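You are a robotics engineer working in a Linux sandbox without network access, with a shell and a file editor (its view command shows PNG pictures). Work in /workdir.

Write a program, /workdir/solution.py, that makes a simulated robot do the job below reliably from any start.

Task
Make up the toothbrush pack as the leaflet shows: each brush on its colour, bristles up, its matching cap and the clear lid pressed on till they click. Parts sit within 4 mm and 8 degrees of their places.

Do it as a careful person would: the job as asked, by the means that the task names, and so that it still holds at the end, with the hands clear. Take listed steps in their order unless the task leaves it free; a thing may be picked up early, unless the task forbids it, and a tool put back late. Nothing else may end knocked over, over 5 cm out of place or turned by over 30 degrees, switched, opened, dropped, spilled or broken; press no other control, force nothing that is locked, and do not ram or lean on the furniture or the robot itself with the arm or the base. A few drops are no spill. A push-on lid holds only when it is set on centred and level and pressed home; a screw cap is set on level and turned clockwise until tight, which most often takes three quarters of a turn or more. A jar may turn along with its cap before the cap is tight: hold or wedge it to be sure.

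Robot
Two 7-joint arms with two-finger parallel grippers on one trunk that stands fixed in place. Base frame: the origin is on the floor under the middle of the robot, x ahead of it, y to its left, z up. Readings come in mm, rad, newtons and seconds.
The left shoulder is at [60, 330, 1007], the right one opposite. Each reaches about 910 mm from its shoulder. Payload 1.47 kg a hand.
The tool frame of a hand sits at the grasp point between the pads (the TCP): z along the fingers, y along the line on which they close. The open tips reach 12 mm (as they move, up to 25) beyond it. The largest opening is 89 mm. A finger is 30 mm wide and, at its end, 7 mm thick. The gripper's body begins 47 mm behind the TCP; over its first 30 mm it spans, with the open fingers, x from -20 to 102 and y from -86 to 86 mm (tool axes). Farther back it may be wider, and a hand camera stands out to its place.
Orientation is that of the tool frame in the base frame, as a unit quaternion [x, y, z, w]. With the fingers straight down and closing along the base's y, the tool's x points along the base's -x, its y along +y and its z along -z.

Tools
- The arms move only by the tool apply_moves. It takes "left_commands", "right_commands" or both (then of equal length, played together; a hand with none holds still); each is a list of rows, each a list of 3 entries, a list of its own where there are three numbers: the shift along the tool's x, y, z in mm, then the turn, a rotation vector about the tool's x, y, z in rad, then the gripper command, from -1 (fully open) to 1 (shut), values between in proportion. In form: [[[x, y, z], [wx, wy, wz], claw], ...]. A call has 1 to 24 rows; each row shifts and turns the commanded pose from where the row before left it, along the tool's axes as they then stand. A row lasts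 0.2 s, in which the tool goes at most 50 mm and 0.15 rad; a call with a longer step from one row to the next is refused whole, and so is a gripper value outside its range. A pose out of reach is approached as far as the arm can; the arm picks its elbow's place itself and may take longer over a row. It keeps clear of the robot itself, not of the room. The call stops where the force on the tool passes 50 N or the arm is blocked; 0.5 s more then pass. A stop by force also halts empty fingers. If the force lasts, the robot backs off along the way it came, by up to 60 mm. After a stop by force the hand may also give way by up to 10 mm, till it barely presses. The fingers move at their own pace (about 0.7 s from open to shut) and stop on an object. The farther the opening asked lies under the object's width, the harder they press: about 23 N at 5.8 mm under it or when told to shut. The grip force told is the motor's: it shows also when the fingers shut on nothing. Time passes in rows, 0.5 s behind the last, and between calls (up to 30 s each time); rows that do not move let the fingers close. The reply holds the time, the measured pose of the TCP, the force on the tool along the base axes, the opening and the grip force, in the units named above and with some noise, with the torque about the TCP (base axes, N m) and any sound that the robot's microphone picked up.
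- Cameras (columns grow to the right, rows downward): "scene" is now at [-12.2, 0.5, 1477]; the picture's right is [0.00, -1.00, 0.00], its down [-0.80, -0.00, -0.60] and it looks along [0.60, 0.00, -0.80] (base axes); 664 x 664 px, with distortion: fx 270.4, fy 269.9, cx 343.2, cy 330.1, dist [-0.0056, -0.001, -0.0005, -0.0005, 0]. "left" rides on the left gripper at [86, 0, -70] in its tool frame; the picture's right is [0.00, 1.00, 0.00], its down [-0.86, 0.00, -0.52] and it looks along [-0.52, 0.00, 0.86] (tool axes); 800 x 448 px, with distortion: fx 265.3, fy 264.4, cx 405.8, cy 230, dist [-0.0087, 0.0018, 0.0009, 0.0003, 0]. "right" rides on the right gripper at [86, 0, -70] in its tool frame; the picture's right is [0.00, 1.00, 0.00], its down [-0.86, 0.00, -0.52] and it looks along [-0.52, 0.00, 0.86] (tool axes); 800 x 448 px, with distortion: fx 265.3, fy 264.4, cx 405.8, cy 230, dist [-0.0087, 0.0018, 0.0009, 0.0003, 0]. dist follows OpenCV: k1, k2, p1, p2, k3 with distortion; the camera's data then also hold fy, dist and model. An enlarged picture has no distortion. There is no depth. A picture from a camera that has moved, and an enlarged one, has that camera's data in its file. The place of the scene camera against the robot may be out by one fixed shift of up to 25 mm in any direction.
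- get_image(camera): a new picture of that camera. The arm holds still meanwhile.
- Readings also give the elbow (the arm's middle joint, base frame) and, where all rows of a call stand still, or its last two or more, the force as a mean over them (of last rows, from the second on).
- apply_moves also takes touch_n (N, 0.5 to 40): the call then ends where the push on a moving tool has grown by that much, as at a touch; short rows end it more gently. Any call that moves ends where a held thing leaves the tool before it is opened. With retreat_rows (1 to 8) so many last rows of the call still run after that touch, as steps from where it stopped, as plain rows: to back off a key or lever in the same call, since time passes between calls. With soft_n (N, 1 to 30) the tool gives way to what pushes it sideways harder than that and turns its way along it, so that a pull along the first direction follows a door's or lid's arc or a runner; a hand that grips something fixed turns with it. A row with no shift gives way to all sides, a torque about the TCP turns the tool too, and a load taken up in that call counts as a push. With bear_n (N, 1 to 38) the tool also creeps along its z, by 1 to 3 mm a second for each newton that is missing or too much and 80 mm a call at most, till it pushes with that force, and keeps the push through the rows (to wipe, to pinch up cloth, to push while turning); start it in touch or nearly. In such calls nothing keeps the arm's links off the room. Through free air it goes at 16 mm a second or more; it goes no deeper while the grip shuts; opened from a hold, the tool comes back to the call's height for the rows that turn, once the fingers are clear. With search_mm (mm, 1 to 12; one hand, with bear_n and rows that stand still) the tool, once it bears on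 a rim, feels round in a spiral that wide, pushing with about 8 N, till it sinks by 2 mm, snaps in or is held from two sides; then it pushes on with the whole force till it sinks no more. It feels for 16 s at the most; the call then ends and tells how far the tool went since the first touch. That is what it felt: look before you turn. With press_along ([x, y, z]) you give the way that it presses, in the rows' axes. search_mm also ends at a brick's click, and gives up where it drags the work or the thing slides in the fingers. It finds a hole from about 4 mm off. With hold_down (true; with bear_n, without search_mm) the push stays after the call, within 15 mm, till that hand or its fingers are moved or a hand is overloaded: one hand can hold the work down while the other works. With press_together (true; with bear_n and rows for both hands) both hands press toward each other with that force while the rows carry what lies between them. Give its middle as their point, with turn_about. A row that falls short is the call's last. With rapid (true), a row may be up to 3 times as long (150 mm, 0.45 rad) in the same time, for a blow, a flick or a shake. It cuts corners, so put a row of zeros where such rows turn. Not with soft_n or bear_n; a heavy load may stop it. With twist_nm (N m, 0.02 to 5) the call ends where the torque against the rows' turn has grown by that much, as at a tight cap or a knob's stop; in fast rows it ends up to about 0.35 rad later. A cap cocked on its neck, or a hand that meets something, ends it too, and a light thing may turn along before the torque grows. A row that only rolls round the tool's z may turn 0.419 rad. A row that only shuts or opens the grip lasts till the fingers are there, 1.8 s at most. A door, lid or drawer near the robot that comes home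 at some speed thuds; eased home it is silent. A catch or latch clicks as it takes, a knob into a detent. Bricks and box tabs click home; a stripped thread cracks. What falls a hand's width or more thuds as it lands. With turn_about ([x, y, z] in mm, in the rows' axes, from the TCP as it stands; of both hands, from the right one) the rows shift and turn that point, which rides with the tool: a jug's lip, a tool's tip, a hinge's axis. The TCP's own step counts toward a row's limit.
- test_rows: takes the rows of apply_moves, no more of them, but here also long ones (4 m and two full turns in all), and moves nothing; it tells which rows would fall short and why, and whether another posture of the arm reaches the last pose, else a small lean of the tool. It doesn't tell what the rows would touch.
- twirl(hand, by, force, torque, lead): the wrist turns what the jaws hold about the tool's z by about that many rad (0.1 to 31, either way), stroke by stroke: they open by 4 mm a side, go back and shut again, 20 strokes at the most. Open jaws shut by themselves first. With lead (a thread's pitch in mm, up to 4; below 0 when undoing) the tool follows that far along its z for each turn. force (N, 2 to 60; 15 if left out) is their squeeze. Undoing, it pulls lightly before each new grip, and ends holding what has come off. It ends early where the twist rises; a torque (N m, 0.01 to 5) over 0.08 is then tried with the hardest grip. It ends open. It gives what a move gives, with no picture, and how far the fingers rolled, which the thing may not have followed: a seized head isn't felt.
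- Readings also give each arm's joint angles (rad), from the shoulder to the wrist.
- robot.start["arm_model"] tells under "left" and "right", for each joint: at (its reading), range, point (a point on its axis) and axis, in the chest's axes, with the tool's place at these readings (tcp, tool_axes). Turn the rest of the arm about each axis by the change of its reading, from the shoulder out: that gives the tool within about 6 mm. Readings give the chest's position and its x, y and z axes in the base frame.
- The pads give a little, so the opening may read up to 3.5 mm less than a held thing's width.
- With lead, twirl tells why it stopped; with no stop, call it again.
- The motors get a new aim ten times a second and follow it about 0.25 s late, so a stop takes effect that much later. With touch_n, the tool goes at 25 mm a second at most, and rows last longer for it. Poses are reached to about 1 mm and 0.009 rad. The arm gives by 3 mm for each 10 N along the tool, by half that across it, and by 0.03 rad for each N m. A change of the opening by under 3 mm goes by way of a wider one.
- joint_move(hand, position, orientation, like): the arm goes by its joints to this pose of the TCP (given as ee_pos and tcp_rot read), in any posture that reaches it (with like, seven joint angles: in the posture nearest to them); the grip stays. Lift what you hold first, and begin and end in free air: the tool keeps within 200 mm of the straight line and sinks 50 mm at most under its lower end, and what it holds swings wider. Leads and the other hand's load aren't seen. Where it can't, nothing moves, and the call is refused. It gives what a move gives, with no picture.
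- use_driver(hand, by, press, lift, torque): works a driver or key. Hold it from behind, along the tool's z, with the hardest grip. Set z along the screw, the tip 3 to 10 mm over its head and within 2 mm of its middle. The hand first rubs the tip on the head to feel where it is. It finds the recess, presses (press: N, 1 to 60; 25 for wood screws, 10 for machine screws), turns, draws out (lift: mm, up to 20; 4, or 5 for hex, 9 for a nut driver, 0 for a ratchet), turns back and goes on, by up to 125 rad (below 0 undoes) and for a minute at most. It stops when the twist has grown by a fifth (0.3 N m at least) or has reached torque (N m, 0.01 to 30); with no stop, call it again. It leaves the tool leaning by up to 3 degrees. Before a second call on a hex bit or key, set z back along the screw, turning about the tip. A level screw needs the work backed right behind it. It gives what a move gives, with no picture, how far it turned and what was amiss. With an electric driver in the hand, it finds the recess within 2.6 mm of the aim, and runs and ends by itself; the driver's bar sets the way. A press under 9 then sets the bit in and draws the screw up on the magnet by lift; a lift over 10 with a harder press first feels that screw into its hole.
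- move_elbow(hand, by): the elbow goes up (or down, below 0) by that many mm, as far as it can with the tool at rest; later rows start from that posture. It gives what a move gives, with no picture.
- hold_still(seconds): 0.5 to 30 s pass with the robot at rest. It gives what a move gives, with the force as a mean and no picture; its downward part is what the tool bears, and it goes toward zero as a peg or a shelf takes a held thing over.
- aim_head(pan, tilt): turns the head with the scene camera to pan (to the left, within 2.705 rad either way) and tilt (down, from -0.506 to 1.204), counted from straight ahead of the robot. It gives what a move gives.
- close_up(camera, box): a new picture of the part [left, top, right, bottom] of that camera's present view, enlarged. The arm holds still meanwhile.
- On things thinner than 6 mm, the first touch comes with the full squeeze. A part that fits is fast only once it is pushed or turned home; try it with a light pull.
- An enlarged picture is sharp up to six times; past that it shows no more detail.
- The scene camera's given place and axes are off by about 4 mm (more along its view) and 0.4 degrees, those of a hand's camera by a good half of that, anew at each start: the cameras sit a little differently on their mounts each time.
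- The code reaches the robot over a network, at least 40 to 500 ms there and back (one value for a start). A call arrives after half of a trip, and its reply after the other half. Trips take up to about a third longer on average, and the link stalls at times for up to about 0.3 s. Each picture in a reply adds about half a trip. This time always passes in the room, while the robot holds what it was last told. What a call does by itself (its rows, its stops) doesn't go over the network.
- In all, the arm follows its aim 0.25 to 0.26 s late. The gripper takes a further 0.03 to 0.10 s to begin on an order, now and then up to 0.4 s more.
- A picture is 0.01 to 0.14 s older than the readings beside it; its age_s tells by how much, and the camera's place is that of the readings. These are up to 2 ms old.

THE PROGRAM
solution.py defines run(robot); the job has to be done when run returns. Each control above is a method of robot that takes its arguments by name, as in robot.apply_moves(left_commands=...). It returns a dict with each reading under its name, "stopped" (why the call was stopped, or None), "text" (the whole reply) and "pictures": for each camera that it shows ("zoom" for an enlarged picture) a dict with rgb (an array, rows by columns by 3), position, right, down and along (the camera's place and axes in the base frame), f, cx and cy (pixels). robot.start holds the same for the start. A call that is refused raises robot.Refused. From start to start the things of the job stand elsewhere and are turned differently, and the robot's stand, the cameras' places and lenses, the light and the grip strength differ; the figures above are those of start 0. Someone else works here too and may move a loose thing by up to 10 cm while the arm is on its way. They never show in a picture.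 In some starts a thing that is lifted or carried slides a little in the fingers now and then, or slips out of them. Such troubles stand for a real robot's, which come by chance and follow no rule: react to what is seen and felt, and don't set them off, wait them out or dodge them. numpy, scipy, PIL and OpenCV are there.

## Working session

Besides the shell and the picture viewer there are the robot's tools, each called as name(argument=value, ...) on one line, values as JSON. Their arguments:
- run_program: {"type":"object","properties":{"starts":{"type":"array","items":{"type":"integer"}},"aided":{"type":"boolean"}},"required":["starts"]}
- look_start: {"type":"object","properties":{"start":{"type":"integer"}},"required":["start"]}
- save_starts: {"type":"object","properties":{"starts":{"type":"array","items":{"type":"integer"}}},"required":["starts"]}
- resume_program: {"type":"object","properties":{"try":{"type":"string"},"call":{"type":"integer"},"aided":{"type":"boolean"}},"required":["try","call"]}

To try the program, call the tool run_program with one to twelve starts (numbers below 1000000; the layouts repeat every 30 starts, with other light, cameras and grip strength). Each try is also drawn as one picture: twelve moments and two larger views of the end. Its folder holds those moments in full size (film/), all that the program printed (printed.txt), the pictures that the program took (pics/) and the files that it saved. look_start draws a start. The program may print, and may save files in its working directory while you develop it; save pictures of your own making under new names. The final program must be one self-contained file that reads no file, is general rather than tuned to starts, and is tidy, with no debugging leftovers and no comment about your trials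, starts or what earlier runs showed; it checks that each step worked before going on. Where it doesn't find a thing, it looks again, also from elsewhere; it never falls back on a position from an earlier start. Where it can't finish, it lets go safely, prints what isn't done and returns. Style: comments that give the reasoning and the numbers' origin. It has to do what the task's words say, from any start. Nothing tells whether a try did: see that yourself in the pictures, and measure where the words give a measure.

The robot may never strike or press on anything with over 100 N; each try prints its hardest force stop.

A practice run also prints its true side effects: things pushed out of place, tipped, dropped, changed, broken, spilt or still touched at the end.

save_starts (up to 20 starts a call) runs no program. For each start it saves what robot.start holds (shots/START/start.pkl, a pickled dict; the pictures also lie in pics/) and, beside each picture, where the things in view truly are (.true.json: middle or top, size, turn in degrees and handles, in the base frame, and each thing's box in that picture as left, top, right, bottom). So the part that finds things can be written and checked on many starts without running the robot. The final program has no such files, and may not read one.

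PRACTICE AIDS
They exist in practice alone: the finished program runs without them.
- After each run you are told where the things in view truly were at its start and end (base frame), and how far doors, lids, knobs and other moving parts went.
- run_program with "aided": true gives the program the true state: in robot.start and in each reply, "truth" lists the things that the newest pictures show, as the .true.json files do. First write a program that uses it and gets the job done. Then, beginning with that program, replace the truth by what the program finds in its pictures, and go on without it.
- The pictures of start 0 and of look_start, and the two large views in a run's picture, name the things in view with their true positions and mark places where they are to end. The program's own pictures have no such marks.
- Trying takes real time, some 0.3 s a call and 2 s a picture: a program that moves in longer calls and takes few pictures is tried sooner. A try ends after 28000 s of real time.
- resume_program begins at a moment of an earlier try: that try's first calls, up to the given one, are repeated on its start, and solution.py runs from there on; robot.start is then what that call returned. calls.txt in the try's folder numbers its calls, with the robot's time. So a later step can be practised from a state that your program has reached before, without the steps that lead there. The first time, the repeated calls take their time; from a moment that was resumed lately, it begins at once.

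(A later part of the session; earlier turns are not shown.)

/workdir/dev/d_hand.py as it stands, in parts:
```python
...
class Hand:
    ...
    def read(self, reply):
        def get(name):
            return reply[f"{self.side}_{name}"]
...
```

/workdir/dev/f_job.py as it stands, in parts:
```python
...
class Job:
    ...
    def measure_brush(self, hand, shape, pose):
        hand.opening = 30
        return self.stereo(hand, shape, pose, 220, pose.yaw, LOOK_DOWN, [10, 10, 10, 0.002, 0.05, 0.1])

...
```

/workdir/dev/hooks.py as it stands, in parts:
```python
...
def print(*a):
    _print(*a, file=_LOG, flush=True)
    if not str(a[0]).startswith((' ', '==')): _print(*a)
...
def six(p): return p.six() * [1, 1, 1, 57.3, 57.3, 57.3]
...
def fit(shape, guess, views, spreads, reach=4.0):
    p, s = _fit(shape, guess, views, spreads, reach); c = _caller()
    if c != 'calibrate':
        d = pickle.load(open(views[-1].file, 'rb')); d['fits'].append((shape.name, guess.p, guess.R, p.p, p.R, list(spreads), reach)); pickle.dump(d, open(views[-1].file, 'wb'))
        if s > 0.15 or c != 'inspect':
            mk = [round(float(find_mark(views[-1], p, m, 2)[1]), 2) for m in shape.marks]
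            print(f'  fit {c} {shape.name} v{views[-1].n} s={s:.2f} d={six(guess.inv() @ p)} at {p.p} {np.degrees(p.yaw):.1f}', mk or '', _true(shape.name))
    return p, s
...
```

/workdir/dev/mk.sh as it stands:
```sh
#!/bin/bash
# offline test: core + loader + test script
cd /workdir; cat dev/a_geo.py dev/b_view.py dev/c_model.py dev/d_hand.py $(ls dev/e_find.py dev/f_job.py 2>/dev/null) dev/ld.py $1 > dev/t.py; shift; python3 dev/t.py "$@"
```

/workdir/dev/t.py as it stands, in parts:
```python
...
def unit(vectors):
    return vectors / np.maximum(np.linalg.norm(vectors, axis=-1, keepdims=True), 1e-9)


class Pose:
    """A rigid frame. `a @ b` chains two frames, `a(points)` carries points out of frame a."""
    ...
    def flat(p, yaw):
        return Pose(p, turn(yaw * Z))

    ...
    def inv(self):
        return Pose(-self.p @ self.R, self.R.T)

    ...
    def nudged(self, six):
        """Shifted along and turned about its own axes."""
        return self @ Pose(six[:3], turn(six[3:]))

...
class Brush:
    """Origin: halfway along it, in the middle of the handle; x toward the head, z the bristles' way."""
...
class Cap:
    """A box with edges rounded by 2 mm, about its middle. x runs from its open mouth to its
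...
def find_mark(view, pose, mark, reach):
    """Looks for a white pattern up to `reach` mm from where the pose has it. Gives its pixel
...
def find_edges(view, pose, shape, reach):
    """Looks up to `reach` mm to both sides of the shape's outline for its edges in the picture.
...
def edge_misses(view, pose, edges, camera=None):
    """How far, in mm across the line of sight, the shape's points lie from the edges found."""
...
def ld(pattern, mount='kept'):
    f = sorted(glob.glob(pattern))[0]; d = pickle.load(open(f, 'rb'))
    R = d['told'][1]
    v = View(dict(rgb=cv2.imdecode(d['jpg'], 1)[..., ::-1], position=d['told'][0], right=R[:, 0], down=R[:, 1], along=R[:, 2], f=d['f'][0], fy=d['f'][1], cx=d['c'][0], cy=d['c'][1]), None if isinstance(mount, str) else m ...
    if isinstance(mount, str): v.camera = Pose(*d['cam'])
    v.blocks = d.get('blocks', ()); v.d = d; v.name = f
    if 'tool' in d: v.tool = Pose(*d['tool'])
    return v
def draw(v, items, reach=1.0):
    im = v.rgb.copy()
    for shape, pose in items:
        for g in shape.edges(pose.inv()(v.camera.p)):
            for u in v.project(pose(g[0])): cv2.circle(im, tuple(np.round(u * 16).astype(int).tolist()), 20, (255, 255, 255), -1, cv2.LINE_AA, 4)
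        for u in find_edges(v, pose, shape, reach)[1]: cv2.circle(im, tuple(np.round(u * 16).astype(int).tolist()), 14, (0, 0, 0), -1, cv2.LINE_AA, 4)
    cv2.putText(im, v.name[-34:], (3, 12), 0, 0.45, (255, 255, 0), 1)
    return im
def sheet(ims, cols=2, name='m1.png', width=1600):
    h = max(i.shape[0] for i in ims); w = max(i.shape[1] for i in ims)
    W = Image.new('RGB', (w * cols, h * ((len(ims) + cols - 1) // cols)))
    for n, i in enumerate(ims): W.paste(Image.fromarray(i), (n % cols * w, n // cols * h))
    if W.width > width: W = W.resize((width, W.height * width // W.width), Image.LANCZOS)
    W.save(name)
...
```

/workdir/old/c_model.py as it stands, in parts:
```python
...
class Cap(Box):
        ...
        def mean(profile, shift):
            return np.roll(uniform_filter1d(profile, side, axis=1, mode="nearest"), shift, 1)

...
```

```bash
cd /workdir && for s in 13 14; do echo "#### $s"; python3 - $s <<'EOF'
import sys, re
t = open(f'runs/025_start{sys.argv[1]}/log.txt').read()
parts = re.split(r'(?m)^(?=== )', t)
for i, p in enumerate(parts):
    if 'did not go on' in p:
        for q in parts[i:i + 3]:
            print('\n'.join(l[:185] for l in q.split('\n') if 'fit inspect' not in l and 'spot' not in l and l))
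EOF
done
```

```text
#### 13
== fit_cap ['orange'] c208 t=446.7
  fit measure_cap orange cap v46 s=0.84 d=[ 1.3  2.   3.8 -0.  -0.   2.4] at [ 707.8 -165.7  757.5] -89.6  [([708.0, -167.0, 754.0], 180.0, 90)]
  fit measure_cap orange cap v47 s=0.92 d=[ 1.4  0.1 -3.9  0.1 -0.  -0.3] at [ 707.9 -167.1  753.5] -90.0  [([708.0, -167.0, 754.0], 180.0, 90)]
  touch pick c220 short=-1.0 err=[ 0.   0.8  1.  -0.  -0.2  0.1] gap=36.5 F=[0.8, 0.3, -0.4]
  fit check_grip orange cap v48 s=0.97 d=[-1.8 -0.   0.  -0.  -0.   0. ] at [ 688.3 -100.   763.2] -90.1  [([688.0, -102.0, 761.0], 180.0, 88)]
  fit fit_cap base v49 s=0.47 d=[ 0.6  0.2  0.4 -0.  -0.   0.2] at [644.   21.1 743.7] -90.1  [([645.0, 21.0, 750.0], -91.0, 0)]
  fit fit_cap orange brush v49 s=0.50 d=[-0.4  0.3  0.  -0.  -0.   0.2] at [690.8  22.4 758. ] -90.0 [0.0, 0.85] [([692.0, 22.0, 761.0], 179.0, 90)]
  move fit_cap c226 err=[ 0.6  0.8 -1.3 -0.   0.1  0.1]
  touch fit_cap c227 short=4.4 err=[-4.2  1.  -1.3  0.1  0.   0.1] gap=16.6 F=[0.8, 0.1, 1.4]
  move fit_cap c229 err=[-0.5 -0.8  0.1 -0.  -0.   0.1]
  touch fit_cap c230 short=4.3 err=[-4.3  1.2 -0.2 -0.  -0.   0.1] gap=16.6 F=[-0.5, -0.7, 2.3]
  move fit_cap c232 err=[-1.1 -0.4 -2.8 -0.2 -0.  -0. ]
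  touch fit_cap c233 short=4.7 err=[-4.1  0.7 -3.  -0.1 -0.3 -0.2] gap=16.6 F=[0.7, -0.3, 0.3]
  move fit_cap c235 err=[-1.   1.  -1.5  0.1  0.2  0. ]
  touch fit_cap c236 short=4.1 err=[-3.9  0.9 -1.5  0.1  0.   0. ] gap=16.6 F=[-0.4, -0.1, 2.8]
  move fit_cap c238 err=[-1.  -0.1 -1.8 -0.1 -0.6 -0. ]
  touch fit_cap c239 short=4.2 err=[-4.   0.  -1.6  0.1 -0.6 -0. ] gap=16.6 F=[0.2, 0.4, -0.4]
Trouble: the orange cap did not go on
== put_back [] c240 t=507.8
  touch put_back c242 short=8.0 err=[ 0.5 -0.2 -8.   0.  -0.2 -0.2] gap=16.6 F=[-0.6, -0.6, 0.3]
  move park c246 err=[ 2.8 -5.3  3.4 -0.1  0.1  0.2]
  move park c248 err=[ 0.4 -1.   6.8  0.2 -0.3 -0.4]
  fit measure_base base v50 s=0.72 d=[ 0.1  1.4 -0.4 -0.  -0.  -0.5] at [645.4  21.  743.3] -90.6  [([645.0, 21.0, 750.0], -91.0, 0)]
== fit_cap ['orange'] c252 t=535.4
  move measure_cap c255 err=[ 2.5 -1.7  3.  -0.  -0.3 -0. ]
  fit measure_cap orange cap v51 s=0.81 d=[ 1.1  1.9  3.6 -0.  -0.   2.4] at [ 707.6 -165.4  757.3] -89.6  [([708.0, -167.0, 754.0], -180.0, 90)]
  move measure_cap c257 err=[-1.8  2.6 -1.6  0.3  0.2 -0. ]
  fit measure_cap orange cap v52 s=0.91 d=[ 1.5  0.2 -3.6  0.1 -0.  -0.3] at [ 707.8 -166.9  753.7] -89.9  [([708.0, -167.0, 754.0], -180.0, 90)]
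  touch pick c264 short=1.3 err=[-1.1  1.7 -1.4 -0.1 -0.3  0.1] gap=36.3 F=[0.2, -0.2, 1.3]
  fit check_grip orange cap v53 s=1.00 d=[-1.1 -0.   1.  -0.   0.  -0. ] at [ 690.  -101.3  767.6] -90.5  [([690.0, -102.0, 767.0], 179.0, 90)]
  fit fit_cap base v54 s=0.49 d=[ 0.2  0.1  0.5 -0.  -0.   0.4] at [645.5  20.7 743.7] -90.2  [([646.0, 21.0, 750.0], -91.0, 0)]
  fit fit_cap orange brush v54 s=0.50 d=[-0.6  0.4  0.   0.  -0.   0.2] at [692.3  22.1 758. ] -90.1 [0.0, 0.86] [([693.0, 21.0, 761.0], 179.0, 90)]
  move fit_cap c270 err=[-1.   0.1 -0.2  0.2  0.1 -0.1]
  touch fit_cap c271 short=-1.6 err=[ 1.6  0.4 -0.7 -0.2  0.1  0.3] gap=16.4 F=[-0.4, -0.2, -0.3]
  ! c272 apply_moves  ['heard: snap']
  touch fit_cap c272 short=4.1 err=[-4.1  0.4 -0.6 -0.5 -0.3  0.1] gap=16.4 F=[0.6, -0.3, 0.2]
  move let_go c275 err=[-5.  -2.4 12.   1.4 -2.7  0.5]
  move fit_cap c276 err=[-1.  -2.4 -2.8  0.3 -0.1  0. ]
  move park c277 err=[-7.5  5.1  5.5 -1.1  3.2 -0.5]
  fit measure_base base v55 s=0.66 d=[-0.1  1.1 -0.5 -0.  -0.  -0.4] at [646.5  20.8 743.2] -90.6  [([647.0, 21.0, 750.0], -91.0, 0)]
#### 14
== fit_cap ['green'] c185 t=465.6
  fit measure_cap green cap v42 s=0.91 d=[ 0.3  3.1  1.9 -0.  -0.   4.4] at [ 657.9 -166.6  755.7] -89.7  [([658.0, -167.0, 754.0], 180.0, 90)]
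  fit measure_cap green cap v43 s=0.88 d=[ 0.7  0.  -2.   0.  -0.  -0.4] at [ 657.9 -167.3  753.7] -90.1  [([658.0, -167.0, 754.0], 180.0, 90)]
  touch pick c197 short=0.7 err=[ 0.1 -0.5 -0.7 -0.1  0.2 -0.2] gap=36.1 F=[0.1, -0.8, 0.8]
  fit check_grip green cap v44 s=0.84 d=[ 0.1 -0.1 -1.6  0.  -0.   0. ] at [661.9 -87.1 763.7] -90.4  [([662.0, -88.0, 763.0], 180.0, 87)]
  fit fit_cap base v45 s=0.64 d=[ 0.3  0.9  0.3 -0.  -0.   0.1] at [647.4  34.2 743.9] -89.9  [([648.0, 34.0, 750.0], -90.0, 0)]
  fit fit_cap green brush v45 s=0.48 d=[ 0.6  0.2  0.  -0.  -0.   0.2] at [663.1  34.5 758.2] -89.7 [0.0, 0.9] [([664.0, 34.0, 761.0], 180.0, 90)]
  move fit_cap c203 err=[-0.7 -0.2 -1.7 -0.1  0.1 -0.2]
  touch fit_cap c204 short=6.0 err=[-5.8 -0.1 -1.9  0.1  0.1 -0. ] gap=16.5 F=[-1.0, -0.8, 2.5]
  move fit_cap c206 err=[-1.2  0.3 -0.4 -0.  -0.2  0. ]
  touch fit_cap c207 short=5.7 err=[-5.7  0.6 -0.8 -0.  -0.2 -0. ] gap=16.5 F=[-0.3, -0.7, 3.5]
  move fit_cap c208 err=[ 3.9  0.3 -2.4 -0.2  0.3 -0. ]
  move fit_cap c209 err=[-1.6  0.4 -2.5 -0.2  0.3 -0. ]
  touch fit_cap c210 short=13.1 err=[-12.6   0.1  -3.6  -0.    0.1   0.1] gap=16.5 F=[-0.1, 0.7, 0.7]
  move fit_cap c212 err=[ 0.4  0.6 -0.7 -0.1  0.1 -0. ]
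  touch fit_cap c213 short=6.2 err=[-6.   0.1 -1.2 -0.1  0.2 -0. ] gap=16.5 F=[-1.0, 0.4, 3.2]
  move fit_cap c215 err=[-1.7  1.1 -1.   0.1 -0.5 -0. ]
  touch fit_cap c216 short=4.9 err=[-4.8  0.3 -1.   0.2 -0.1  0.3] gap=16.5 F=[0.8, -0.3, 1.2]
Trouble: the green cap did not go on
== put_back [] c217 t=540.1
  touch put_back c219 short=7.0 err=[ 1.2  0.2 -6.9 -0.2 -0.1 -0. ] gap=16.5 F=[0.0, -0.6, 0.4]
  move park c225 err=[ 0.7 -1.7  6.6  0.2  0.1  0. ]
  fit measure_base base v46 s=0.80 d=[-0.2  0.7 -0.2  0.  -0.  -0.2] at [648.1  34.4 743.6] -90.1  [([648.0, 35.0, 750.0], -90.0, 0)]
== fit_cap ['green'] c229 t=572.6
  fit measure_cap green cap v47 s=0.89 d=[ 0.2  2.9  1.7 -0.  -0.   4.7] at [ 657.7 -166.5  755.5] -89.5  [([658.0, -167.0, 754.0], -180.0, 90)]
  fit measure_cap green cap v48 s=0.84 d=[ 0.7 -0.  -2.   0.  -0.  -0.2] at [ 657.7 -167.2  753.5] -89.7  [([658.0, -167.0, 754.0], -180.0, 90)]
  touch pick c241 short=-0.8 err=[ 0.3 -0.7  0.8  0.3  0.1 -0.1] gap=36.3 F=[-0.2, -0.5, 0.0]
  fit check_grip green cap v49 s=0.92 d=[-0.9 -0.3  0.2 -0.   0.   0. ] at [663.  -86.8 765.3] -90.0  [([663.0, -87.0, 766.0], -180.0, 90)]
  fit fit_cap base v50 s=0.64 d=[ 0.3  0.7  0.1 -0.  -0.   0.1] at [648.8  34.1 743.8] -90.0  [([649.0, 34.0, 750.0], -90.0, 0)]
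  fit fit_cap green brush v50 s=0.48 d=[ 0.6  0.2  0.  -0.  -0.   0.2] at [664.5  34.5 758.1] -89.8 [0.0, 0.89] [([665.0, 34.0, 761.0], 180.0, 90)]
  move fit_cap c247 err=[-0.  -0.  -0.4  0.1  0.   0.2]
  touch fit_cap c248 short=0.8 err=[-0.7  0.1 -0.7  0.1  0.  -0.3] gap=16.4 F=[0.1, 1.2, 0.7]
  ! c249 apply_moves  ['heard: snap']
  touch fit_cap c249 short=5.1 err=[-5.   0.2 -0.7 -0.  -0.   0.3] gap=16.4 F=[1.3, 0.4, -0.9]
  move fit_cap c253 err=[ 2.2 -1.1  5.2  0.4  0.1 -0.1]
  fit measure_base base v51 s=0.76 d=[ 0.6  0.8 -0.2 -0.  -0.1 -0.1] at [649.6  33.5 743.6] -90.1  [([649.0, 34.0, 750.0], -90.0, 0)]
```

```bash
cd /workdir && for s in 11 12 13 14; do echo "#### $s"; grep -E "check_grip|touch lay_brush|  cal |== straighten" runs/025_start$s/log.txt | cut -c1-112; done; grep -E "fit inspect" runs/025_start11/log.txt | tail -28 | head -16 | cut -c1-150
```

```text
#### 11
  cal [-0.1 -1.6  0.1 -0.1  0.1 -0.1] [640.1 -11.1 743.7] -90.27 [0.1 0.1 0.1 0.1]
  cal [ 0.5  0.  -0.9  0.1 -0.   0. ] [640.5 -11.2 743.7] -90.36 [0.1 0.1 0.  0.1]
  fit check_grip blue brush v17 s=0.64 d=[-1.   0.5 -2.8  0.   0.   0. ] at [593.7  -8.9 771.1] -90.2 [0.93, 0.0
  touch lay_brush c64 short=0.6 err=[ 1.   0.6 -0.3 -0.3  0.1  0.1] gap=11.6 F=[-0.4, 0.1, 0.1]
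  fit check_grip pink brush v21 s=0.57 d=[-0.3  0.2 -0.9 -0.   0.  -0.2] at [625.   -9.9 772.5] -90.5 [0.83, 0.0
  touch lay_brush c81 short=2.3 err=[ 0.8  0.1 -2.1  0.1 -0.1 -0. ] gap=12.2 F=[-0.3, 0.0, -0.1]
  fit check_grip green brush v25 s=0.62 d=[-0.6  0.  -3.7  0.  -0.   0. ] at [654.4 -10.2 769. ] -90.7 [0.91, 0.
  touch lay_brush c98 short=1.1 err=[-0.5 -0.4 -1.2 -0.1 -0.1 -0.4] gap=12.1 F=[0.0, -0.9, 0.1]
  fit check_grip orange brush v29 s=0.63 d=[-0.   0.1 -1.5  0.   0.  -0.1] at [685.1  -8.4 771.5] -90.6 [0.95, 0
  touch lay_brush c115 short=2.9 err=[ 1.6 -0.1 -2.6 -0.1 -0.1 -0.2] gap=12.0 F=[0.5, 0.4, -0.7]
  fit check_grip blue cap v33 s=0.98 d=[-1.3  0.1  1.7 -0.  -0.  -0. ] at [ 592.  -131.5  767.4] -89.8  [([592.0
== straighten ['blue'] c152 t=316.9
  fit check_grip pink cap v39 s=0.97 d=[-0.9 -0.2  0.9 -0.   0.   0. ] at [ 623.4 -132.2  765.6] -89.9  [([624.0
  fit check_grip green cap v44 s=0.97 d=[-1.2 -0.1  0.4  0.   0.  -0. ] at [ 659.1 -132.5  766.1] -90.0  [([659.
  fit check_grip orange cap v49 s=0.91 d=[-1.1  0.5  0.7 -0.   0.   0. ] at [ 690.3 -132.   764.1] -89.8  [([690
== straighten ['pink'] c285 t=604.7
== straighten ['orange'] c295 t=620.4
#### 12
  cal [ 0.6 -0.1  1.9 -0.1 -0.1 -0.2] [639.6  43.  743.8] -90.0 [0.1 0.1 0.1 0.1]
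  cal [ 2.2 -1.9 -3.5 -0.1 -0.3 -0.1] [639.5  43.3 743.8] -90.23 [0.1 0.1 0.1 0.1]
  fit check_grip blue brush v17 s=0.68 d=[-1.4  0.  -4.1  0.   0.  -0.3] at [591.7  45.6 769.8] -90.6 [0.93, 0.8
  touch lay_brush c65 short=0.1 err=[-0.4  0.1 -0.2  0.2  0.  -0. ] gap=11.7 F=[0.0, 0.1, -0.4]
  fit check_grip pink brush v21 s=0.57 d=[-0.  -0.5 -0.7  0.   0.  -0.2] at [622.9  44.8 772.4] -90.3 [0.86, 0.0
  touch lay_brush c82 short=3.2 err=[ 0.6  0.3 -3.1  0.3  0.1  0.3] gap=12.1 F=[-0.7, 0.2, 1.2]
  fit check_grip green brush v25 s=0.65 d=[-1.3  0.2 -3.5  0.  -0.  -0.2] at [654.9  45.9 769.8] -90.8 [0.91, 0.
  touch lay_brush c99 short=0.4 err=[-0.3  0.2 -0.5 -0.   0.2  0. ] gap=11.9 F=[0.1, -0.1, 0.1]
  fit check_grip orange brush v29 s=0.66 d=[-0.5  0.1 -0.8 -0.   0.  -0.2] at [686.4  44.8 767. ] -90.8 [0.94, 0
  touch lay_brush c116 short=2.7 err=[ 0.6 -0.3 -2.6 -0.1 -0.2  0.2] gap=12.1 F=[-0.4, 0.4, 0.4]
  fit check_grip blue cap v33 s=0.94 d=[-1.1 -0.1  1.   0.   0.  -0. ] at [591.8 -75.7 767.4] -90.5  [([592.0, -
  fit check_grip pink cap v38 s=0.98 d=[-1.5  0.1  1.3 -0.   0.   0. ] at [623.6 -77.3 767.1] -90.8  [([624.0, -
  fit check_grip green cap v43 s=0.90 d=[-0.8 -0.2  0.8  0.   0.  -0. ] at [656.4 -78.8 766.7] -91.2  [([657.0, 
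  fit check_grip orange cap v48 s=0.97 d=[-0.7 -0.2  1.   0.   0.  -0. ] at [690.4 -78.7 765.8] -90.8  [([690.0,
#### 13
  cal [ 1.7  1.1  1.4 -0.2  0.2 -0. ] [639.3  23.  743.7] -89.26 [0.  0.1 0.1 0.1]
  cal [ 0.1  0.1 -3.5  0.  -0.1 -0. ] [640.   22.8 743.7] -89.66 [0.1 0.1 0.1 0.1]
  fit check_grip blue brush v17 s=0.64 d=[-1.2  0.4 -3.2 -0.  -0.  -0.1] at [593.5  23.4 768.2] -89.7 [0.94, 0.0
  touch lay_brush c65 short=1.5 err=[ 0.  -0.9 -1.6 -0.1 -0.2  0.2] gap=12.1 F=[0.0, 0.3, 0.8]
  fit check_grip pink brush v21 s=0.48 d=[-1.3  0.1 -2.4 -0.   0.   0. ] at [626.7  25.  772.2] -89.9 [0.83, 0.0
  touch lay_brush c82 short=-0.0 err=[-0.3  0.2 -0.   0.  -0.2 -0. ] gap=12.0 F=[-0.1, 0.5, 0.5]
  fit check_grip green brush v25 s=0.58 d=[-1.6  0.1 -3.8  0.   0.  -0. ] at [655.6  23.5 770.8] -90.1 [0.9, 0.8
  touch lay_brush c99 short=-0.6 err=[ 0.1 -0.2  0.6 -0.   0.  -0.3] gap=12.0 F=[0.8, 0.5, -0.2]
  fit check_grip orange brush v29 s=0.60 d=[-0.5 -0.3 -2.1 -0.   0.  -0. ] at [684.4  25.8 770.8] -89.9 [0.95, 0
  touch lay_brush c116 short=0.4 err=[-0.8  1.1 -0.6 -0.2 -0.4  0.2] gap=12.1 F=[-0.5, 0.7, -0.3]
  fit check_grip blue cap v33 s=0.68 d=[-0.2  0.   0.9  0.   0.   0. ] at [ 593.7 -100.5  766.2] -90.5  [([594.0
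  fit check_grip pink cap v38 s=0.98 d=[-1.   0.3  1.1  0.   0.  -0. ] at [625.5 -98.5 766.8] -90.5  [([625.0, -
  fit check_grip green cap v43 s=0.69 d=[-0.6 -0.3  0.7  0.  -0.   0. ] at [657.8 -98.7 767. ] -90.2  [([658.0, 
  fit check_grip orange cap v48 s=0.97 d=[-1.8 -0.   0.  -0.  -0.   0. ] at [ 688.3 -100.   763.2] -90.1  [([688
  fit check_grip orange cap v53 s=1.00 d=[-1.1 -0.   1.  -0.   0.  -0. ] at [ 690.  -101.3  767.6] -90.5  [([690
#### 14
  cal [ 3.5  1.   1.  -0.1 -0.  -0.1] [643.9  34.4 743.8] -89.87 [0.  0.1 0.1 0. ]
  cal [-0.1  1.  -3.3  0.2 -0.4 -0.1] [643.5  34.4 743.8] -90.06 [0.1 0.1 0.1 0. ]
  fit check_grip blue brush v17 s=0.63 d=[-1.2 -0.3 -3.1 -0.   0.  -0. ] at [597.3  37.  771.6] -90.0 [0.94, 0.0
  touch lay_brush c61 short=-0.1 err=[ 0.2 -0.3  0.1  0.1  0.2 -0.2] gap=11.9 F=[0.0, 0.0, 0.7]
  fit check_grip pink brush v21 s=0.48 d=[-0.5 -0.2 -1.2 -0.   0.  -0. ] at [629.  36. 771.] -89.9 [0.84, 0.0] [
  touch lay_brush c78 short=3.1 err=[ 0.8 -0.9 -3.   0.1  0.1 -0.4] gap=12.1 F=[0.1, 0.2, 0.5]
  fit check_grip green brush v25 s=0.53 d=[-1.1  0.3 -2.8 -0.  -0.  -0.1] at [659.9  37.  770.3] -89.8 [0.9, 0.0
  touch lay_brush c95 short=-0.1 err=[-0.3  0.2 -0.  -0.2 -0.1  0.1] gap=12.1 F=[0.6, 0.1, 0.0]
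  fit check_grip orange brush v29 s=0.61 d=[-0.6 -0.1 -1.9 -0.   0.  -0.1] at [690.5  36.7 771.4] -90.1 [0.95, 0
  touch lay_brush c112 short=1.2 err=[ 0.3 -0.3 -1.1 -0.3  0.3 -0.2] gap=12.0 F=[0.3, 0.5, 0.8]
  fit check_grip blue cap v33 s=0.97 d=[-0.4  0.5  1.1 -0.   0.  -0. ] at [597.4 -87.1 765.8] -89.8  [([597.0, -
== straighten ['blue'] c146 t=368.8
  fit check_grip pink cap v39 s=0.92 d=[-1.4 -0.1  0.9  0.  -0.   0. ] at [628.4 -84.8 766.9] -89.9  [([629.0, -
  fit check_grip green cap v44 s=0.84 d=[ 0.1 -0.1 -1.6  0.  -0.   0. ] at [661.9 -87.1 763.7] -90.4  [([662.0, 
  fit check_grip green cap v49 s=0.92 d=[-0.9 -0.3  0.2 -0.   0.   0. ] at [663.  -86.8 765.3] -90.0  [([663.0, 
  fit check_grip orange cap v54 s=0.95 d=[-1.   0.5  1.3 -0.   0.   0. ] at [696.1 -87.4 767.8] -89.7  [([696.0,
== straighten ['orange'] c287 t=723.8
  fit inspect blue brush v51 s=0.53 d=[ 0.5  0.3 -0.1 -0.  -0.7  0.1] at [599.5 -10.  758.3] -89.7 [0.92, 0.1] [([600.0, -11.0, 762.0], -180.0, 96)]
  fit inspect pink brush v51 s=0.51 d=[ 2.4 -0.2 -0.1 -0.   0.3 -0.5] at [630.  -11.8 758.2] -90.3 [0.94, 0.26] [([630.0, -12.0, 762.0], 180.0, 95)]
  fit inspect green brush v51 s=0.37 d=[ 1.3 -0.5 -0.1  0.  -0.2  0.1] at [660.6 -10.5 758.3] -89.7 [0.94, 0.07] [([661.0, -11.0, 762.0], -180.0, 96)]
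  fit inspect orange brush v51 s=0.54 d=[ 2.4 -0.7 -0.1  0.   0.1  0.1] at [691.5 -11.5 758.2] -89.7 [0.91, 0.12] [([692.0, -12.0, 762.0], -180.0, 95)
  fit inspect blue brush v57 s=0.55 d=[ 0.6  0.3 -0.1 -0.  -1.  -0. ] at [599.3 -10.1 758.6] -89.8 [0.92, 0.07] [([600.0, -11.0, 762.0], -180.0, 96)]
  fit inspect pink brush v57 s=0.56 d=[ 2.3 -0.1 -0.  -0.   0.9 -0.7] at [629.9 -11.7 758.5] -90.4 [0.94, 0.27] [([630.0, -12.0, 762.0], 180.0, 95)]
  fit inspect green brush v57 s=0.37 d=[ 1.3 -0.4 -0.   0.  -0.3  0.1] at [660.6 -10.6 758.5] -89.6 [0.94, 0.05] [([661.0, -11.0, 762.0], -180.0, 96)]
  fit inspect orange brush v57 s=0.55 d=[ 2.5 -0.7 -0.1 -0.   0.2  0. ] at [691.3 -11.6 758.4] -89.7 [0.92, 0.13] [([692.0, -12.0, 762.0], -180.0, 95)
  fit inspect blue brush v58 s=0.49 d=[ 0.4  0.5 -0.1 -0.  -0.5 -0. ] at [599.5  -9.6 758.1] -89.6 [0.93, 0.12] [([600.0, -11.0, 762.0], -180.0, 96)]
  fit inspect pink brush v58 s=0.47 d=[ 2.4  0.1 -0.   0.  -0.  -0.5] at [630.1 -11.4 758. ] -90.1 [0.95, 0.29] [([630.0, -12.0, 762.0], 180.0, 95)]
  fit inspect green brush v58 s=0.38 d=[ 1.1 -0.4 -0.1  0.  -0.2  0.1] at [660.6  -9.9 758.1] -89.5 [0.94, 0.03] [([661.0, -11.0, 762.0], -180.0, 96)]
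  fit inspect orange brush v58 s=0.54 d=[ 2.4 -0.6 -0.   0.  -0.  -0. ] at [691.4 -11.  758. ] -89.6 [0.89, 0.12] [([692.0, -12.0, 762.0], -180.0, 95)
  fit inspect blue brush v60 s=0.55 d=[ 0.6  0.3 -0.1 -0.  -1.  -0.1] at [599.3 -10.2 758.6] -89.8 [0.92, 0.09] [([600.0, -11.0, 762.0], -180.0, 96)]
  fit inspect pink brush v60 s=0.54 d=[ 2.6 -0.1 -0.  -0.   0.6 -0.6] at [629.9 -12.  758.5] -90.3 [0.94, 0.27] [([630.0, -12.0, 762.0], 180.0, 95)]
  fit inspect green brush v60 s=0.41 d=[ 1.3 -0.5 -0.1  0.  -0.4  0.1] at [660.5 -10.6 758.6] -89.7 [0.93, 0.09] [([661.0, -11.0, 762.0], -180.0, 96)]
  fit inspect orange brush v60 s=0.58 d=[ 2.5 -0.7 -0.1  0.  -0.   0. ] at [691.4 -11.7 758.4] -89.7 [0.91, 0.07] [([692.0, -12.0, 762.0], -180.0, 95)
```

```bash
cd /workdir && cat > dev/m11.py <<'EOF'
ims = []
def truth(v, name):
    key = name.replace(' cap', ' brush cap') if name.endswith('cap') else name.replace('brush', 'toothbrush')
    return [t for t in v.d['truth'] if key in t['name']][0]
for f in sorted(glob.glob('runs/025_*/*_l_lay_brush.pkl')):
    v = ld(f); name, gp, gR, pp, pR, sp, reach = v.d['fits'][0]; g = Pose(gp, gR); b = Brush(name.split()[0]); t = truth(v, name)
    p = Pose(pp, pR); e = find_edges(v, g.nudged([0, (g.inv() @ p).p[1], 0, 0, 0, 0]), b, 1.5); m = edge_misses(v, g.nudged([0, (g.inv() @ p).p[1], 0, 0, 0, 0]), e)
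    ismark = np.isin(e[0][:, 2], (5.0, 11.0)) & (e[0][:, 1] == 0) | (abs(e[0][:, 1]) < 1e-6) & (e[0][:, 2] > 4.9)
    print(f[5:22], name[:4], 'true-exp', (np.array(t['centre']) - g([0, 0, 3])) @ g.R, t['tilt'], 'fit', (g.inv() @ p).p, 'outline', [np.round(np.median(m[~ismark & (e[0][:, 0] > a) & (e[0][:, 0] <= a + 25)]), 2).item() for a in (-10, 15, 40)], 'marks', m[ismark][::8])
    if 'start12' in f and len(ims) < 2: ims.append(draw(v, [(b, g)], 1.5))
for f in sorted(glob.glob('runs/025_*/*_r_fit_cap.pkl')):
    v = ld(f)
    if not v.d['fits'] or 'cap' not in v.d['fits'][0][0]: continue
    name, gp, gR, pp, pR, sp, reach = v.d['fits'][0]; g = Pose(gp, gR); c = Cap(name.split()[0]); t = truth(v, name)
    a, s = fit(c, g, [v], [0.02, 2, 5, .002, .002, .005], 8); b, s2 = fit(c, g, [v], [0.02, 2, 5, .002, .1, .005], 8)
    print(f[5:22], name[:4], 'true-exp', (np.array(t['centre']) - g.p) @ g.R, t['tilt'], 'x locked', six(g.inv() @ a)[[1, 2]], round(s, 2), 'pitch free', six(g.inv() @ b)[[2, 4]], round(s2, 2))
    if f[13:22] in ('t13/048_r', 't14/044_r', 't13/053_r', 't14/049_r') or f.endswith(('13/048_r_fit_cap.pkl', '14/044_r_fit_cap.pkl', '13/053_r_fit_cap.pkl', '14/049_r_fit_cap.pkl')): ims.append(draw(v, [(c, g)], 3))
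sheet(ims, 2)
EOF
dev/mk.sh dev/m11.py
```

```text
025_start11/017_l blue true-exp [ 0.16 -0.21  2.1 ] 90 fit [-0.96  0.5  -2.77] outline [0.07, 0.26, 1.13] marks [0. 0.]
025_start11/021_l pink true-exp [-0.18  0.21  1.6 ] 89 fit [-0.26  0.17 -0.89] outline [0.04, 0.34, nan] marks [0.   0.19]
025_start11/025_l gree true-exp [ 0.26 -0.33  1.27] 90 fit [-0.58  0.03 -3.73] outline [0.21, 0.2, nan] marks [0.   0.76]
025_start11/029_l oran true-exp [ 0.58 -0.02  2.02] 90 fit [-0.02  0.11 -1.5 ] outline [0.02, 0.19, 0.68] marks [0.   0.38]
025_start12/017_l blue true-exp [-0.84  0.34  1.1 ] 90 fit [-1.42  0.01 -4.14] outline [0.13, 0.44, 0.97] marks [-0.2   0.19]
025_start12/021_l pink true-exp [-0.19 -0.42  1.89] 90 fit [-0.02 -0.55 -0.72] outline [-0.03, 0.4, nan] marks [-0.2   0.19]
025_start12/025_l gree true-exp [-0.51  0.29  1.71] 90 fit [-1.32  0.19 -3.52] outline [0.19, 0.46, 1.02] marks [-0.2  0. ]
025_start12/029_l oran true-exp [-0.67 -0.36  1.17] 90 fit [-0.5   0.05 -0.83] outline [-0.01, 0.32, 0.76] marks [-0.   -0.19]
025_start13/017_l blue true-exp [ 0.15 -0.11  1.59] 90 fit [-1.25  0.43 -3.19] outline [0.15, 0.3, 1.1] marks [ 0.   -0.19]
025_start13/021_l pink true-exp [-0.31  0.36  2.37] 90 fit [-1.32  0.05 -2.42] outline [0.15, 0.48, nan] marks [ 0.   -0.38]
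025_start13/025_l gree true-exp [-0.05  0.5   1.42] 91 fit [-1.58  0.13 -3.82] outline [0.2, 0.35, nan] marks [-0.2  -0.19]
025_start13/029_l oran true-exp [0.3  0.26 2.04] 90 fit [-0.54 -0.32 -2.12] outline [0.06, 0.25, nan] marks [0.   0.19]
025_start14/017_l blue true-exp [-0.27  0.33  1.32] 90 fit [-1.24 -0.31 -3.1 ] outline [0.08, 0.28, 1.22] marks [0. 0.]
025_start14/021_l pink true-exp [-0.46 -0.2   1.8 ] 89 fit [-0.46 -0.16 -1.23] outline [0.09, 0.52, nan] marks [0. 0.]
025_start14/025_l gree true-exp [-0.03  0.29  2.86] 90 fit [-1.06  0.27 -2.85] outline [0.03, 0.23, nan] marks [0.2 0. ]
025_start14/029_l oran true-exp [0.08 0.49 1.71] 90 fit [-0.63 -0.06 -1.9 ] outline [0.08, 0.24, 0.56] marks [0. 0.]
025_start11/033_r blue true-exp [1.13 0.08 1.33] 90 x locked [0.12 0.26] 0.89 pitch free [ 0.12 -0.89] 0.9
025_start11/039_r pink true-exp [0.91 0.38 0.33] 90 x locked [-0.26 -0.13] 0.81 pitch free [-0.33 -1.63] 0.8
025_start11/044_r gree true-exp [ 0.39 -0.14  0.3 ] 90 x locked [-0.09 -0.88] 0.89 pitch free [-0.92 -0.32] 0.89
025_start11/049_r oran true-exp [-0.06  0.16  0.62] 90 x locked [ 0.36 -0.51] 0.75 pitch free [-0.81 -2.56] 0.66
025_start12/033_r blue true-exp [-0.84  0.13  0.69] 90 x locked [-0.16 -0.28] 0.87 pitch free [-0.36 -0.55] 0.94
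025_start12/038_r pink true-exp [-0.76  0.49  0.23] 90 x locked [ 0.12 -0.32] 0.38 pitch free [-0.24  0.58] 0.38
025_start12/043_r gree true-exp [-0.62  0.42  0.13] 90 x locked [-0.25 -0.23] 0.89 pitch free [-0.43 -1.79] 0.89
025_start12/048_r oran true-exp [-0.42 -0.54  0.25] 90 x locked [-0.03  0.12] 0.73 pitch free [-0.2  -2.76] 0.67
025_start13/033_r blue true-exp [0.28 0.34 0.69] 90 x locked [0.07 0.58] 0.68 pitch free [ 0.41 -1.75] 0.69
025_start13/038_r pink true-exp [ 0.55 -0.14  0.26] 90 x locked [ 0.08 -0.05] 0.7 pitch free [-0.23 -1.74] 0.67
025_start13/043_r gree true-exp [-0.31 -0.09  0.67] 90 x locked [-0.26 -0.05] 0.73 pitch free [-0.41 -3.19] 0.65
025_start13/048_r oran true-exp [ 0.23 -0.35 -2.24] 88 x locked [ 0.03 -1.94] 0.6 pitch free [-1.88  0.48] 0.6
025_start13/053_r oran true-exp [-0.46 -0.07  0.43] 90 x locked [-0.02 -0.3 ] 0.7 pitch free [-0.07  1.75] 0.64
025_start14/033_r blue true-exp [0.51 0.12 0.33] 90 x locked [0.39 0.57] 0.95 pitch free [ 0.45 -1.17] 0.95
025_start14/039_r pink true-exp [-1.2   0.45  0.03] 89 x locked [-0.29 -0.83] 0.39 pitch free [-0.98 -1.28] 0.41
025_start14/044_r gree true-exp [ 0.97  0.02 -2.3 ] 87 x locked [-0.11 -1.55] 0.84 pitch free [-1.65 -0.98] 0.88
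025_start14/049_r gree true-exp [-0.7  -0.27  0.95] 90 x locked [-0.32 -0.76] 0.94 pitch free [-0.96 -1.44] 0.97
025_start14/054_r oran true-exp [-0.35  0.41  0.52] 91 x locked [0.61 0.05] 0.73 pitch free [-0.09 -1.09] 0.73
numpy/_core/fromnumeric.py:3860: RuntimeWarning: Mean of empty slice.
  return _methods._mean(a, axis=axis, dtype=dtype,
numpy/_core/_methods.py:144: RuntimeWarning: invalid value encountered in scalar divide
  ret = ret.dtype.type(ret / rcount)
```

View /workdir/m1.png

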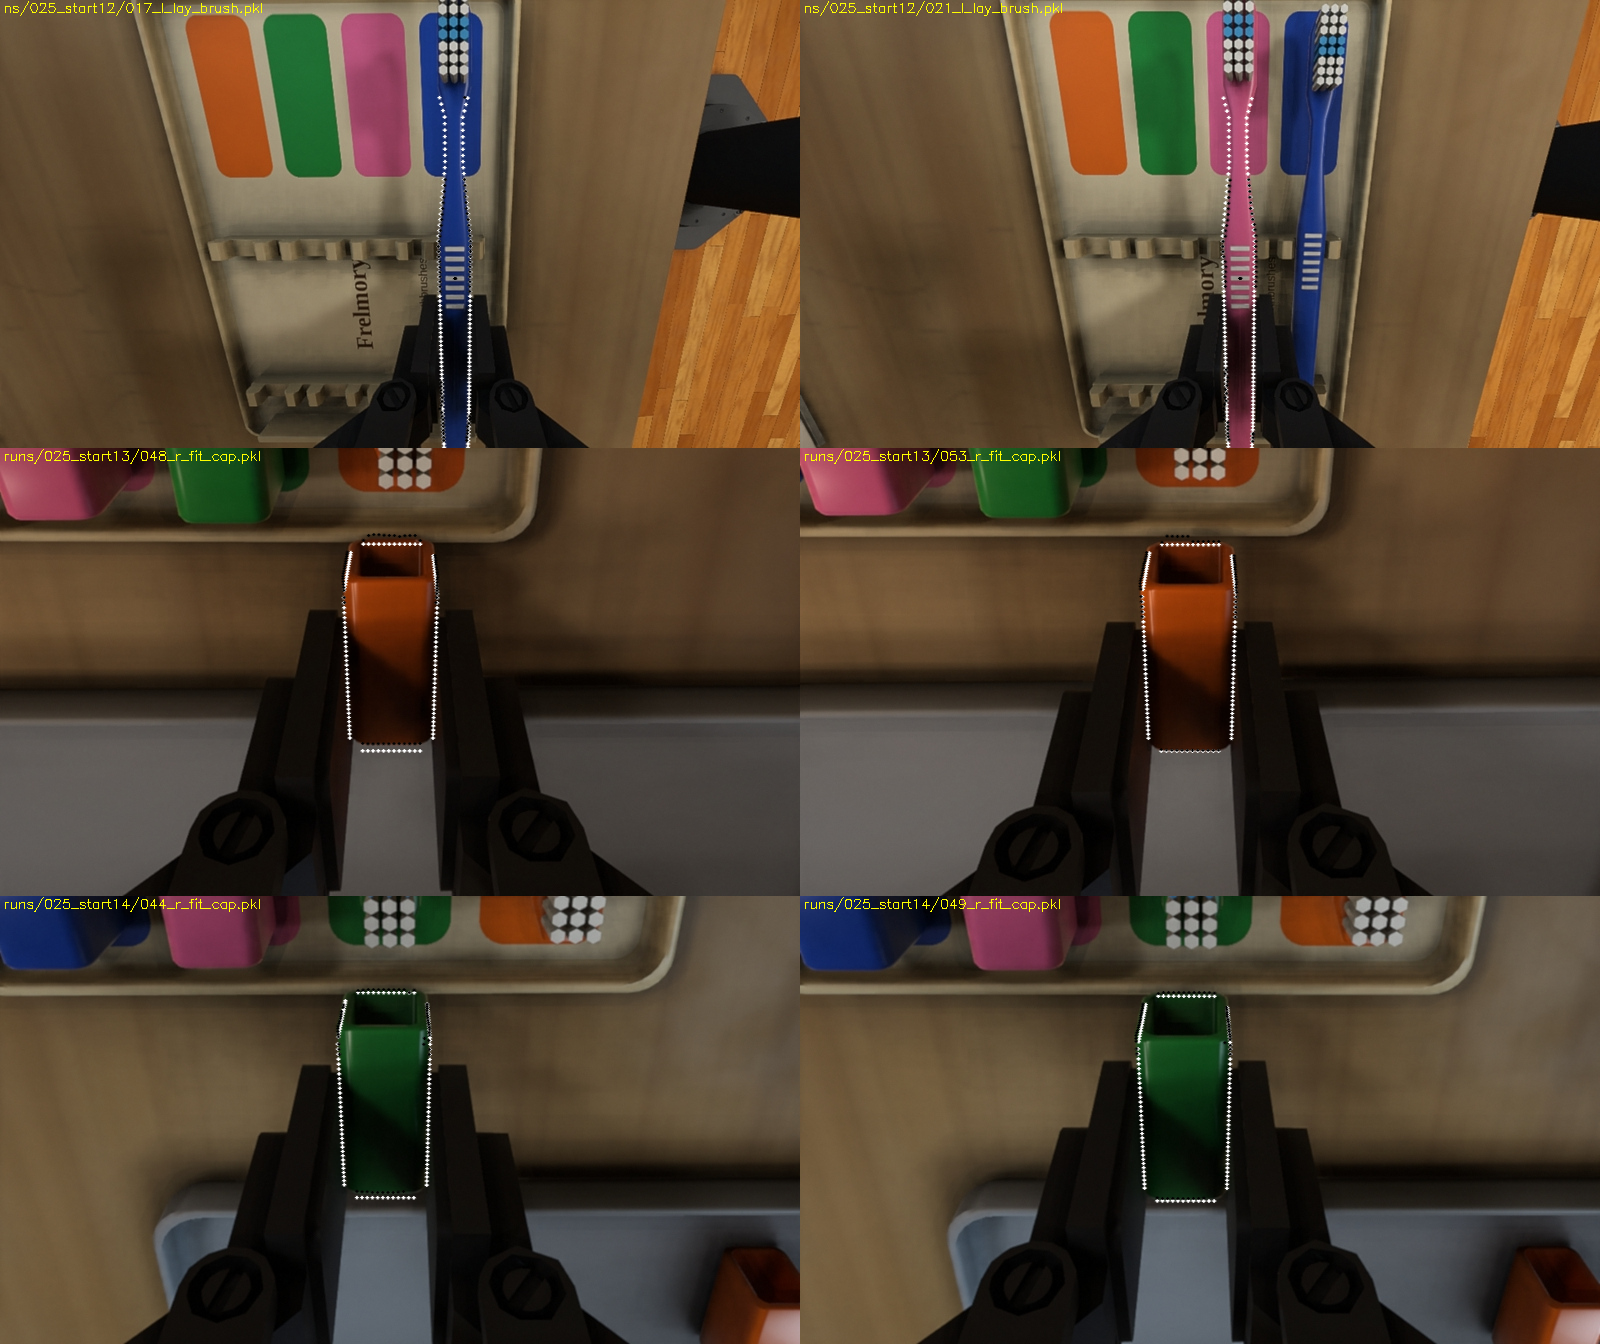

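```bash
cd /workdir && cat > dev/m12.py <<'EOF'
def tri(vs, px):
    A = np.zeros((3, 3)); b = np.zeros(3)
    for v, u in zip(vs, px):
        d = unit(v.camera.R @ np.r_[(u - v.centre) / v.f, 1]); M = np.eye(3) - np.outer(d, d); A += M; b += M @ v.camera.p
    return np.linalg.solve(A, b)
rows = []; prof = {}
for run in sorted(glob.glob('runs/025_*')):
    fs = sorted(glob.glob(run + '/*measure_brush.pkl'))
    for f1, f2 in zip(fs[::2], fs[1::2]):
        vs = [ld(f1), ld(f2)]; name, gp, gR, pp, pR, sp, reach = vs[1].d['fits'][0]; p = Pose(pp, pR); b = Brush(name.split()[0])
        t = [t for t in vs[1].d['truth'] if name.replace('brush', 'toothbrush') in t['name']][0]
        P = [tri(vs, [find_mark(v, p, m, 3)[0] for v in vs]) for m in b.marks]
        yaw = np.arctan2(*(P[1] - P[0])[1::-1]); T = Pose.flat([*t['centre'][:2], 755], yaw)
        rows.append(np.r_[T.inv()(P[0]), T.inv()(P[1])])
        o = Pose.flat([*(P[0] - 1.5 * T.R[:, 0])[:2], 755], yaw)
        for k, v in enumerate(vs):
            e = find_edges(v, p, b, 1.5)
            for pt, px in zip(e[0], e[1]):
                if abs(pt[1]) > 2:
                    eye = o.inv()(v.camera.p); d = o.R.T @ v.camera.R @ np.r_[(px - v.centre) / v.f, 1]
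                    q = eye + d * (4 - eye[2]) / d[2]
                    prof.setdefault((k, int(np.round(pt[0] / 8)) * 8, pt[1] > 0), []).append((q[1], d[1] / d[2]))
rows = np.array(rows); print(rows.mean(0), rows.std(0))
for x in range(-88, 72, 8):
    print(x, [np.median(prof.get((k, x, s), [(0, 0)]), 0).round(2).tolist() for k in (0, 1) for s in (False, True)])
v = ld('runs/025_start12/016_l_measure_brush.pkl'); v0 = ld('runs/025_start12/015_l_measure_brush.pkl')
sheet([v0.rgb, v.rgb], 2)
EOF
dev/mk.sh dev/m12.py
```

```text
[ 1.75 -0.06  8.42 78.18 -0.06 15.44] [0.24 0.26 0.4  0.29 0.26 0.36]
-88 [[-5.09, 0.01], [5.25, -0.03], [-5.68, -0.52], [6.51, -0.58]]
-80 [[-5.46, 0.02], [5.89, -0.03], [-5.97, -0.52], [6.97, -0.58]]
-72 [[-5.47, 0.02], [5.83, -0.03], [-6.14, -0.52], [7.04, -0.58]]
-64 [[-5.59, 0.02], [6.09, -0.03], [-6.51, -0.52], [7.3, -0.59]]
-56 [[-5.45, 0.02], [6.19, -0.04], [-6.57, -0.51], [7.47, -0.59]]
-48 [[-5.42, 0.02], [6.09, -0.03], [-6.41, -0.52], [7.33, -0.58]]
-40 [[-5.55, 0.02], [6.04, -0.03], [-6.53, -0.51], [7.38, -0.58]]
-32 [[-5.65, 0.02], [6.11, -0.03], [-6.48, -0.51], [7.36, -0.58]]
-24 [[-5.71, 0.02], [6.09, -0.03], [-6.56, -0.51], [7.27, -0.58]]
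-16 [[-5.75, 0.02], [6.06, -0.04], [-6.62, -0.51], [7.28, -0.58]]
-8 [[-5.77, 0.02], [6.07, -0.04], [-6.64, -0.51], [6.88, -0.58]]
0 [[-5.83, 0.02], [6.18, -0.04], [-6.95, -0.51], [7.1, -0.58]]
8 [[-5.76, 0.02], [6.06, -0.04], [-6.63, -0.51], [7.08, -0.58]]
16 [[-5.52, 0.02], [5.82, -0.03], [-6.18, -0.52], [6.93, -0.58]]
24 [[-4.63, 0.01], [4.78, -0.03], [-5.55, -0.52], [5.79, -0.58]]
32 [[-3.72, 0.01], [3.82, -0.02], [-4.06, -0.53], [4.7, -0.57]]
40 [[-3.01, 0.01], [3.05, -0.02], [-2.8, -0.53], [3.73, -0.57]]
48 [[-2.77, 0.01], [2.84, -0.02], [-2.7, -0.53], [3.41, -0.56]]
56 [[-2.84, 0.01], [2.88, -0.02], [-2.83, -0.53], [3.55, -0.57]]
64 [[-3.94, 0.01], [4.02, -0.03], [-4.35, -0.53], [4.66, -0.57]]
```

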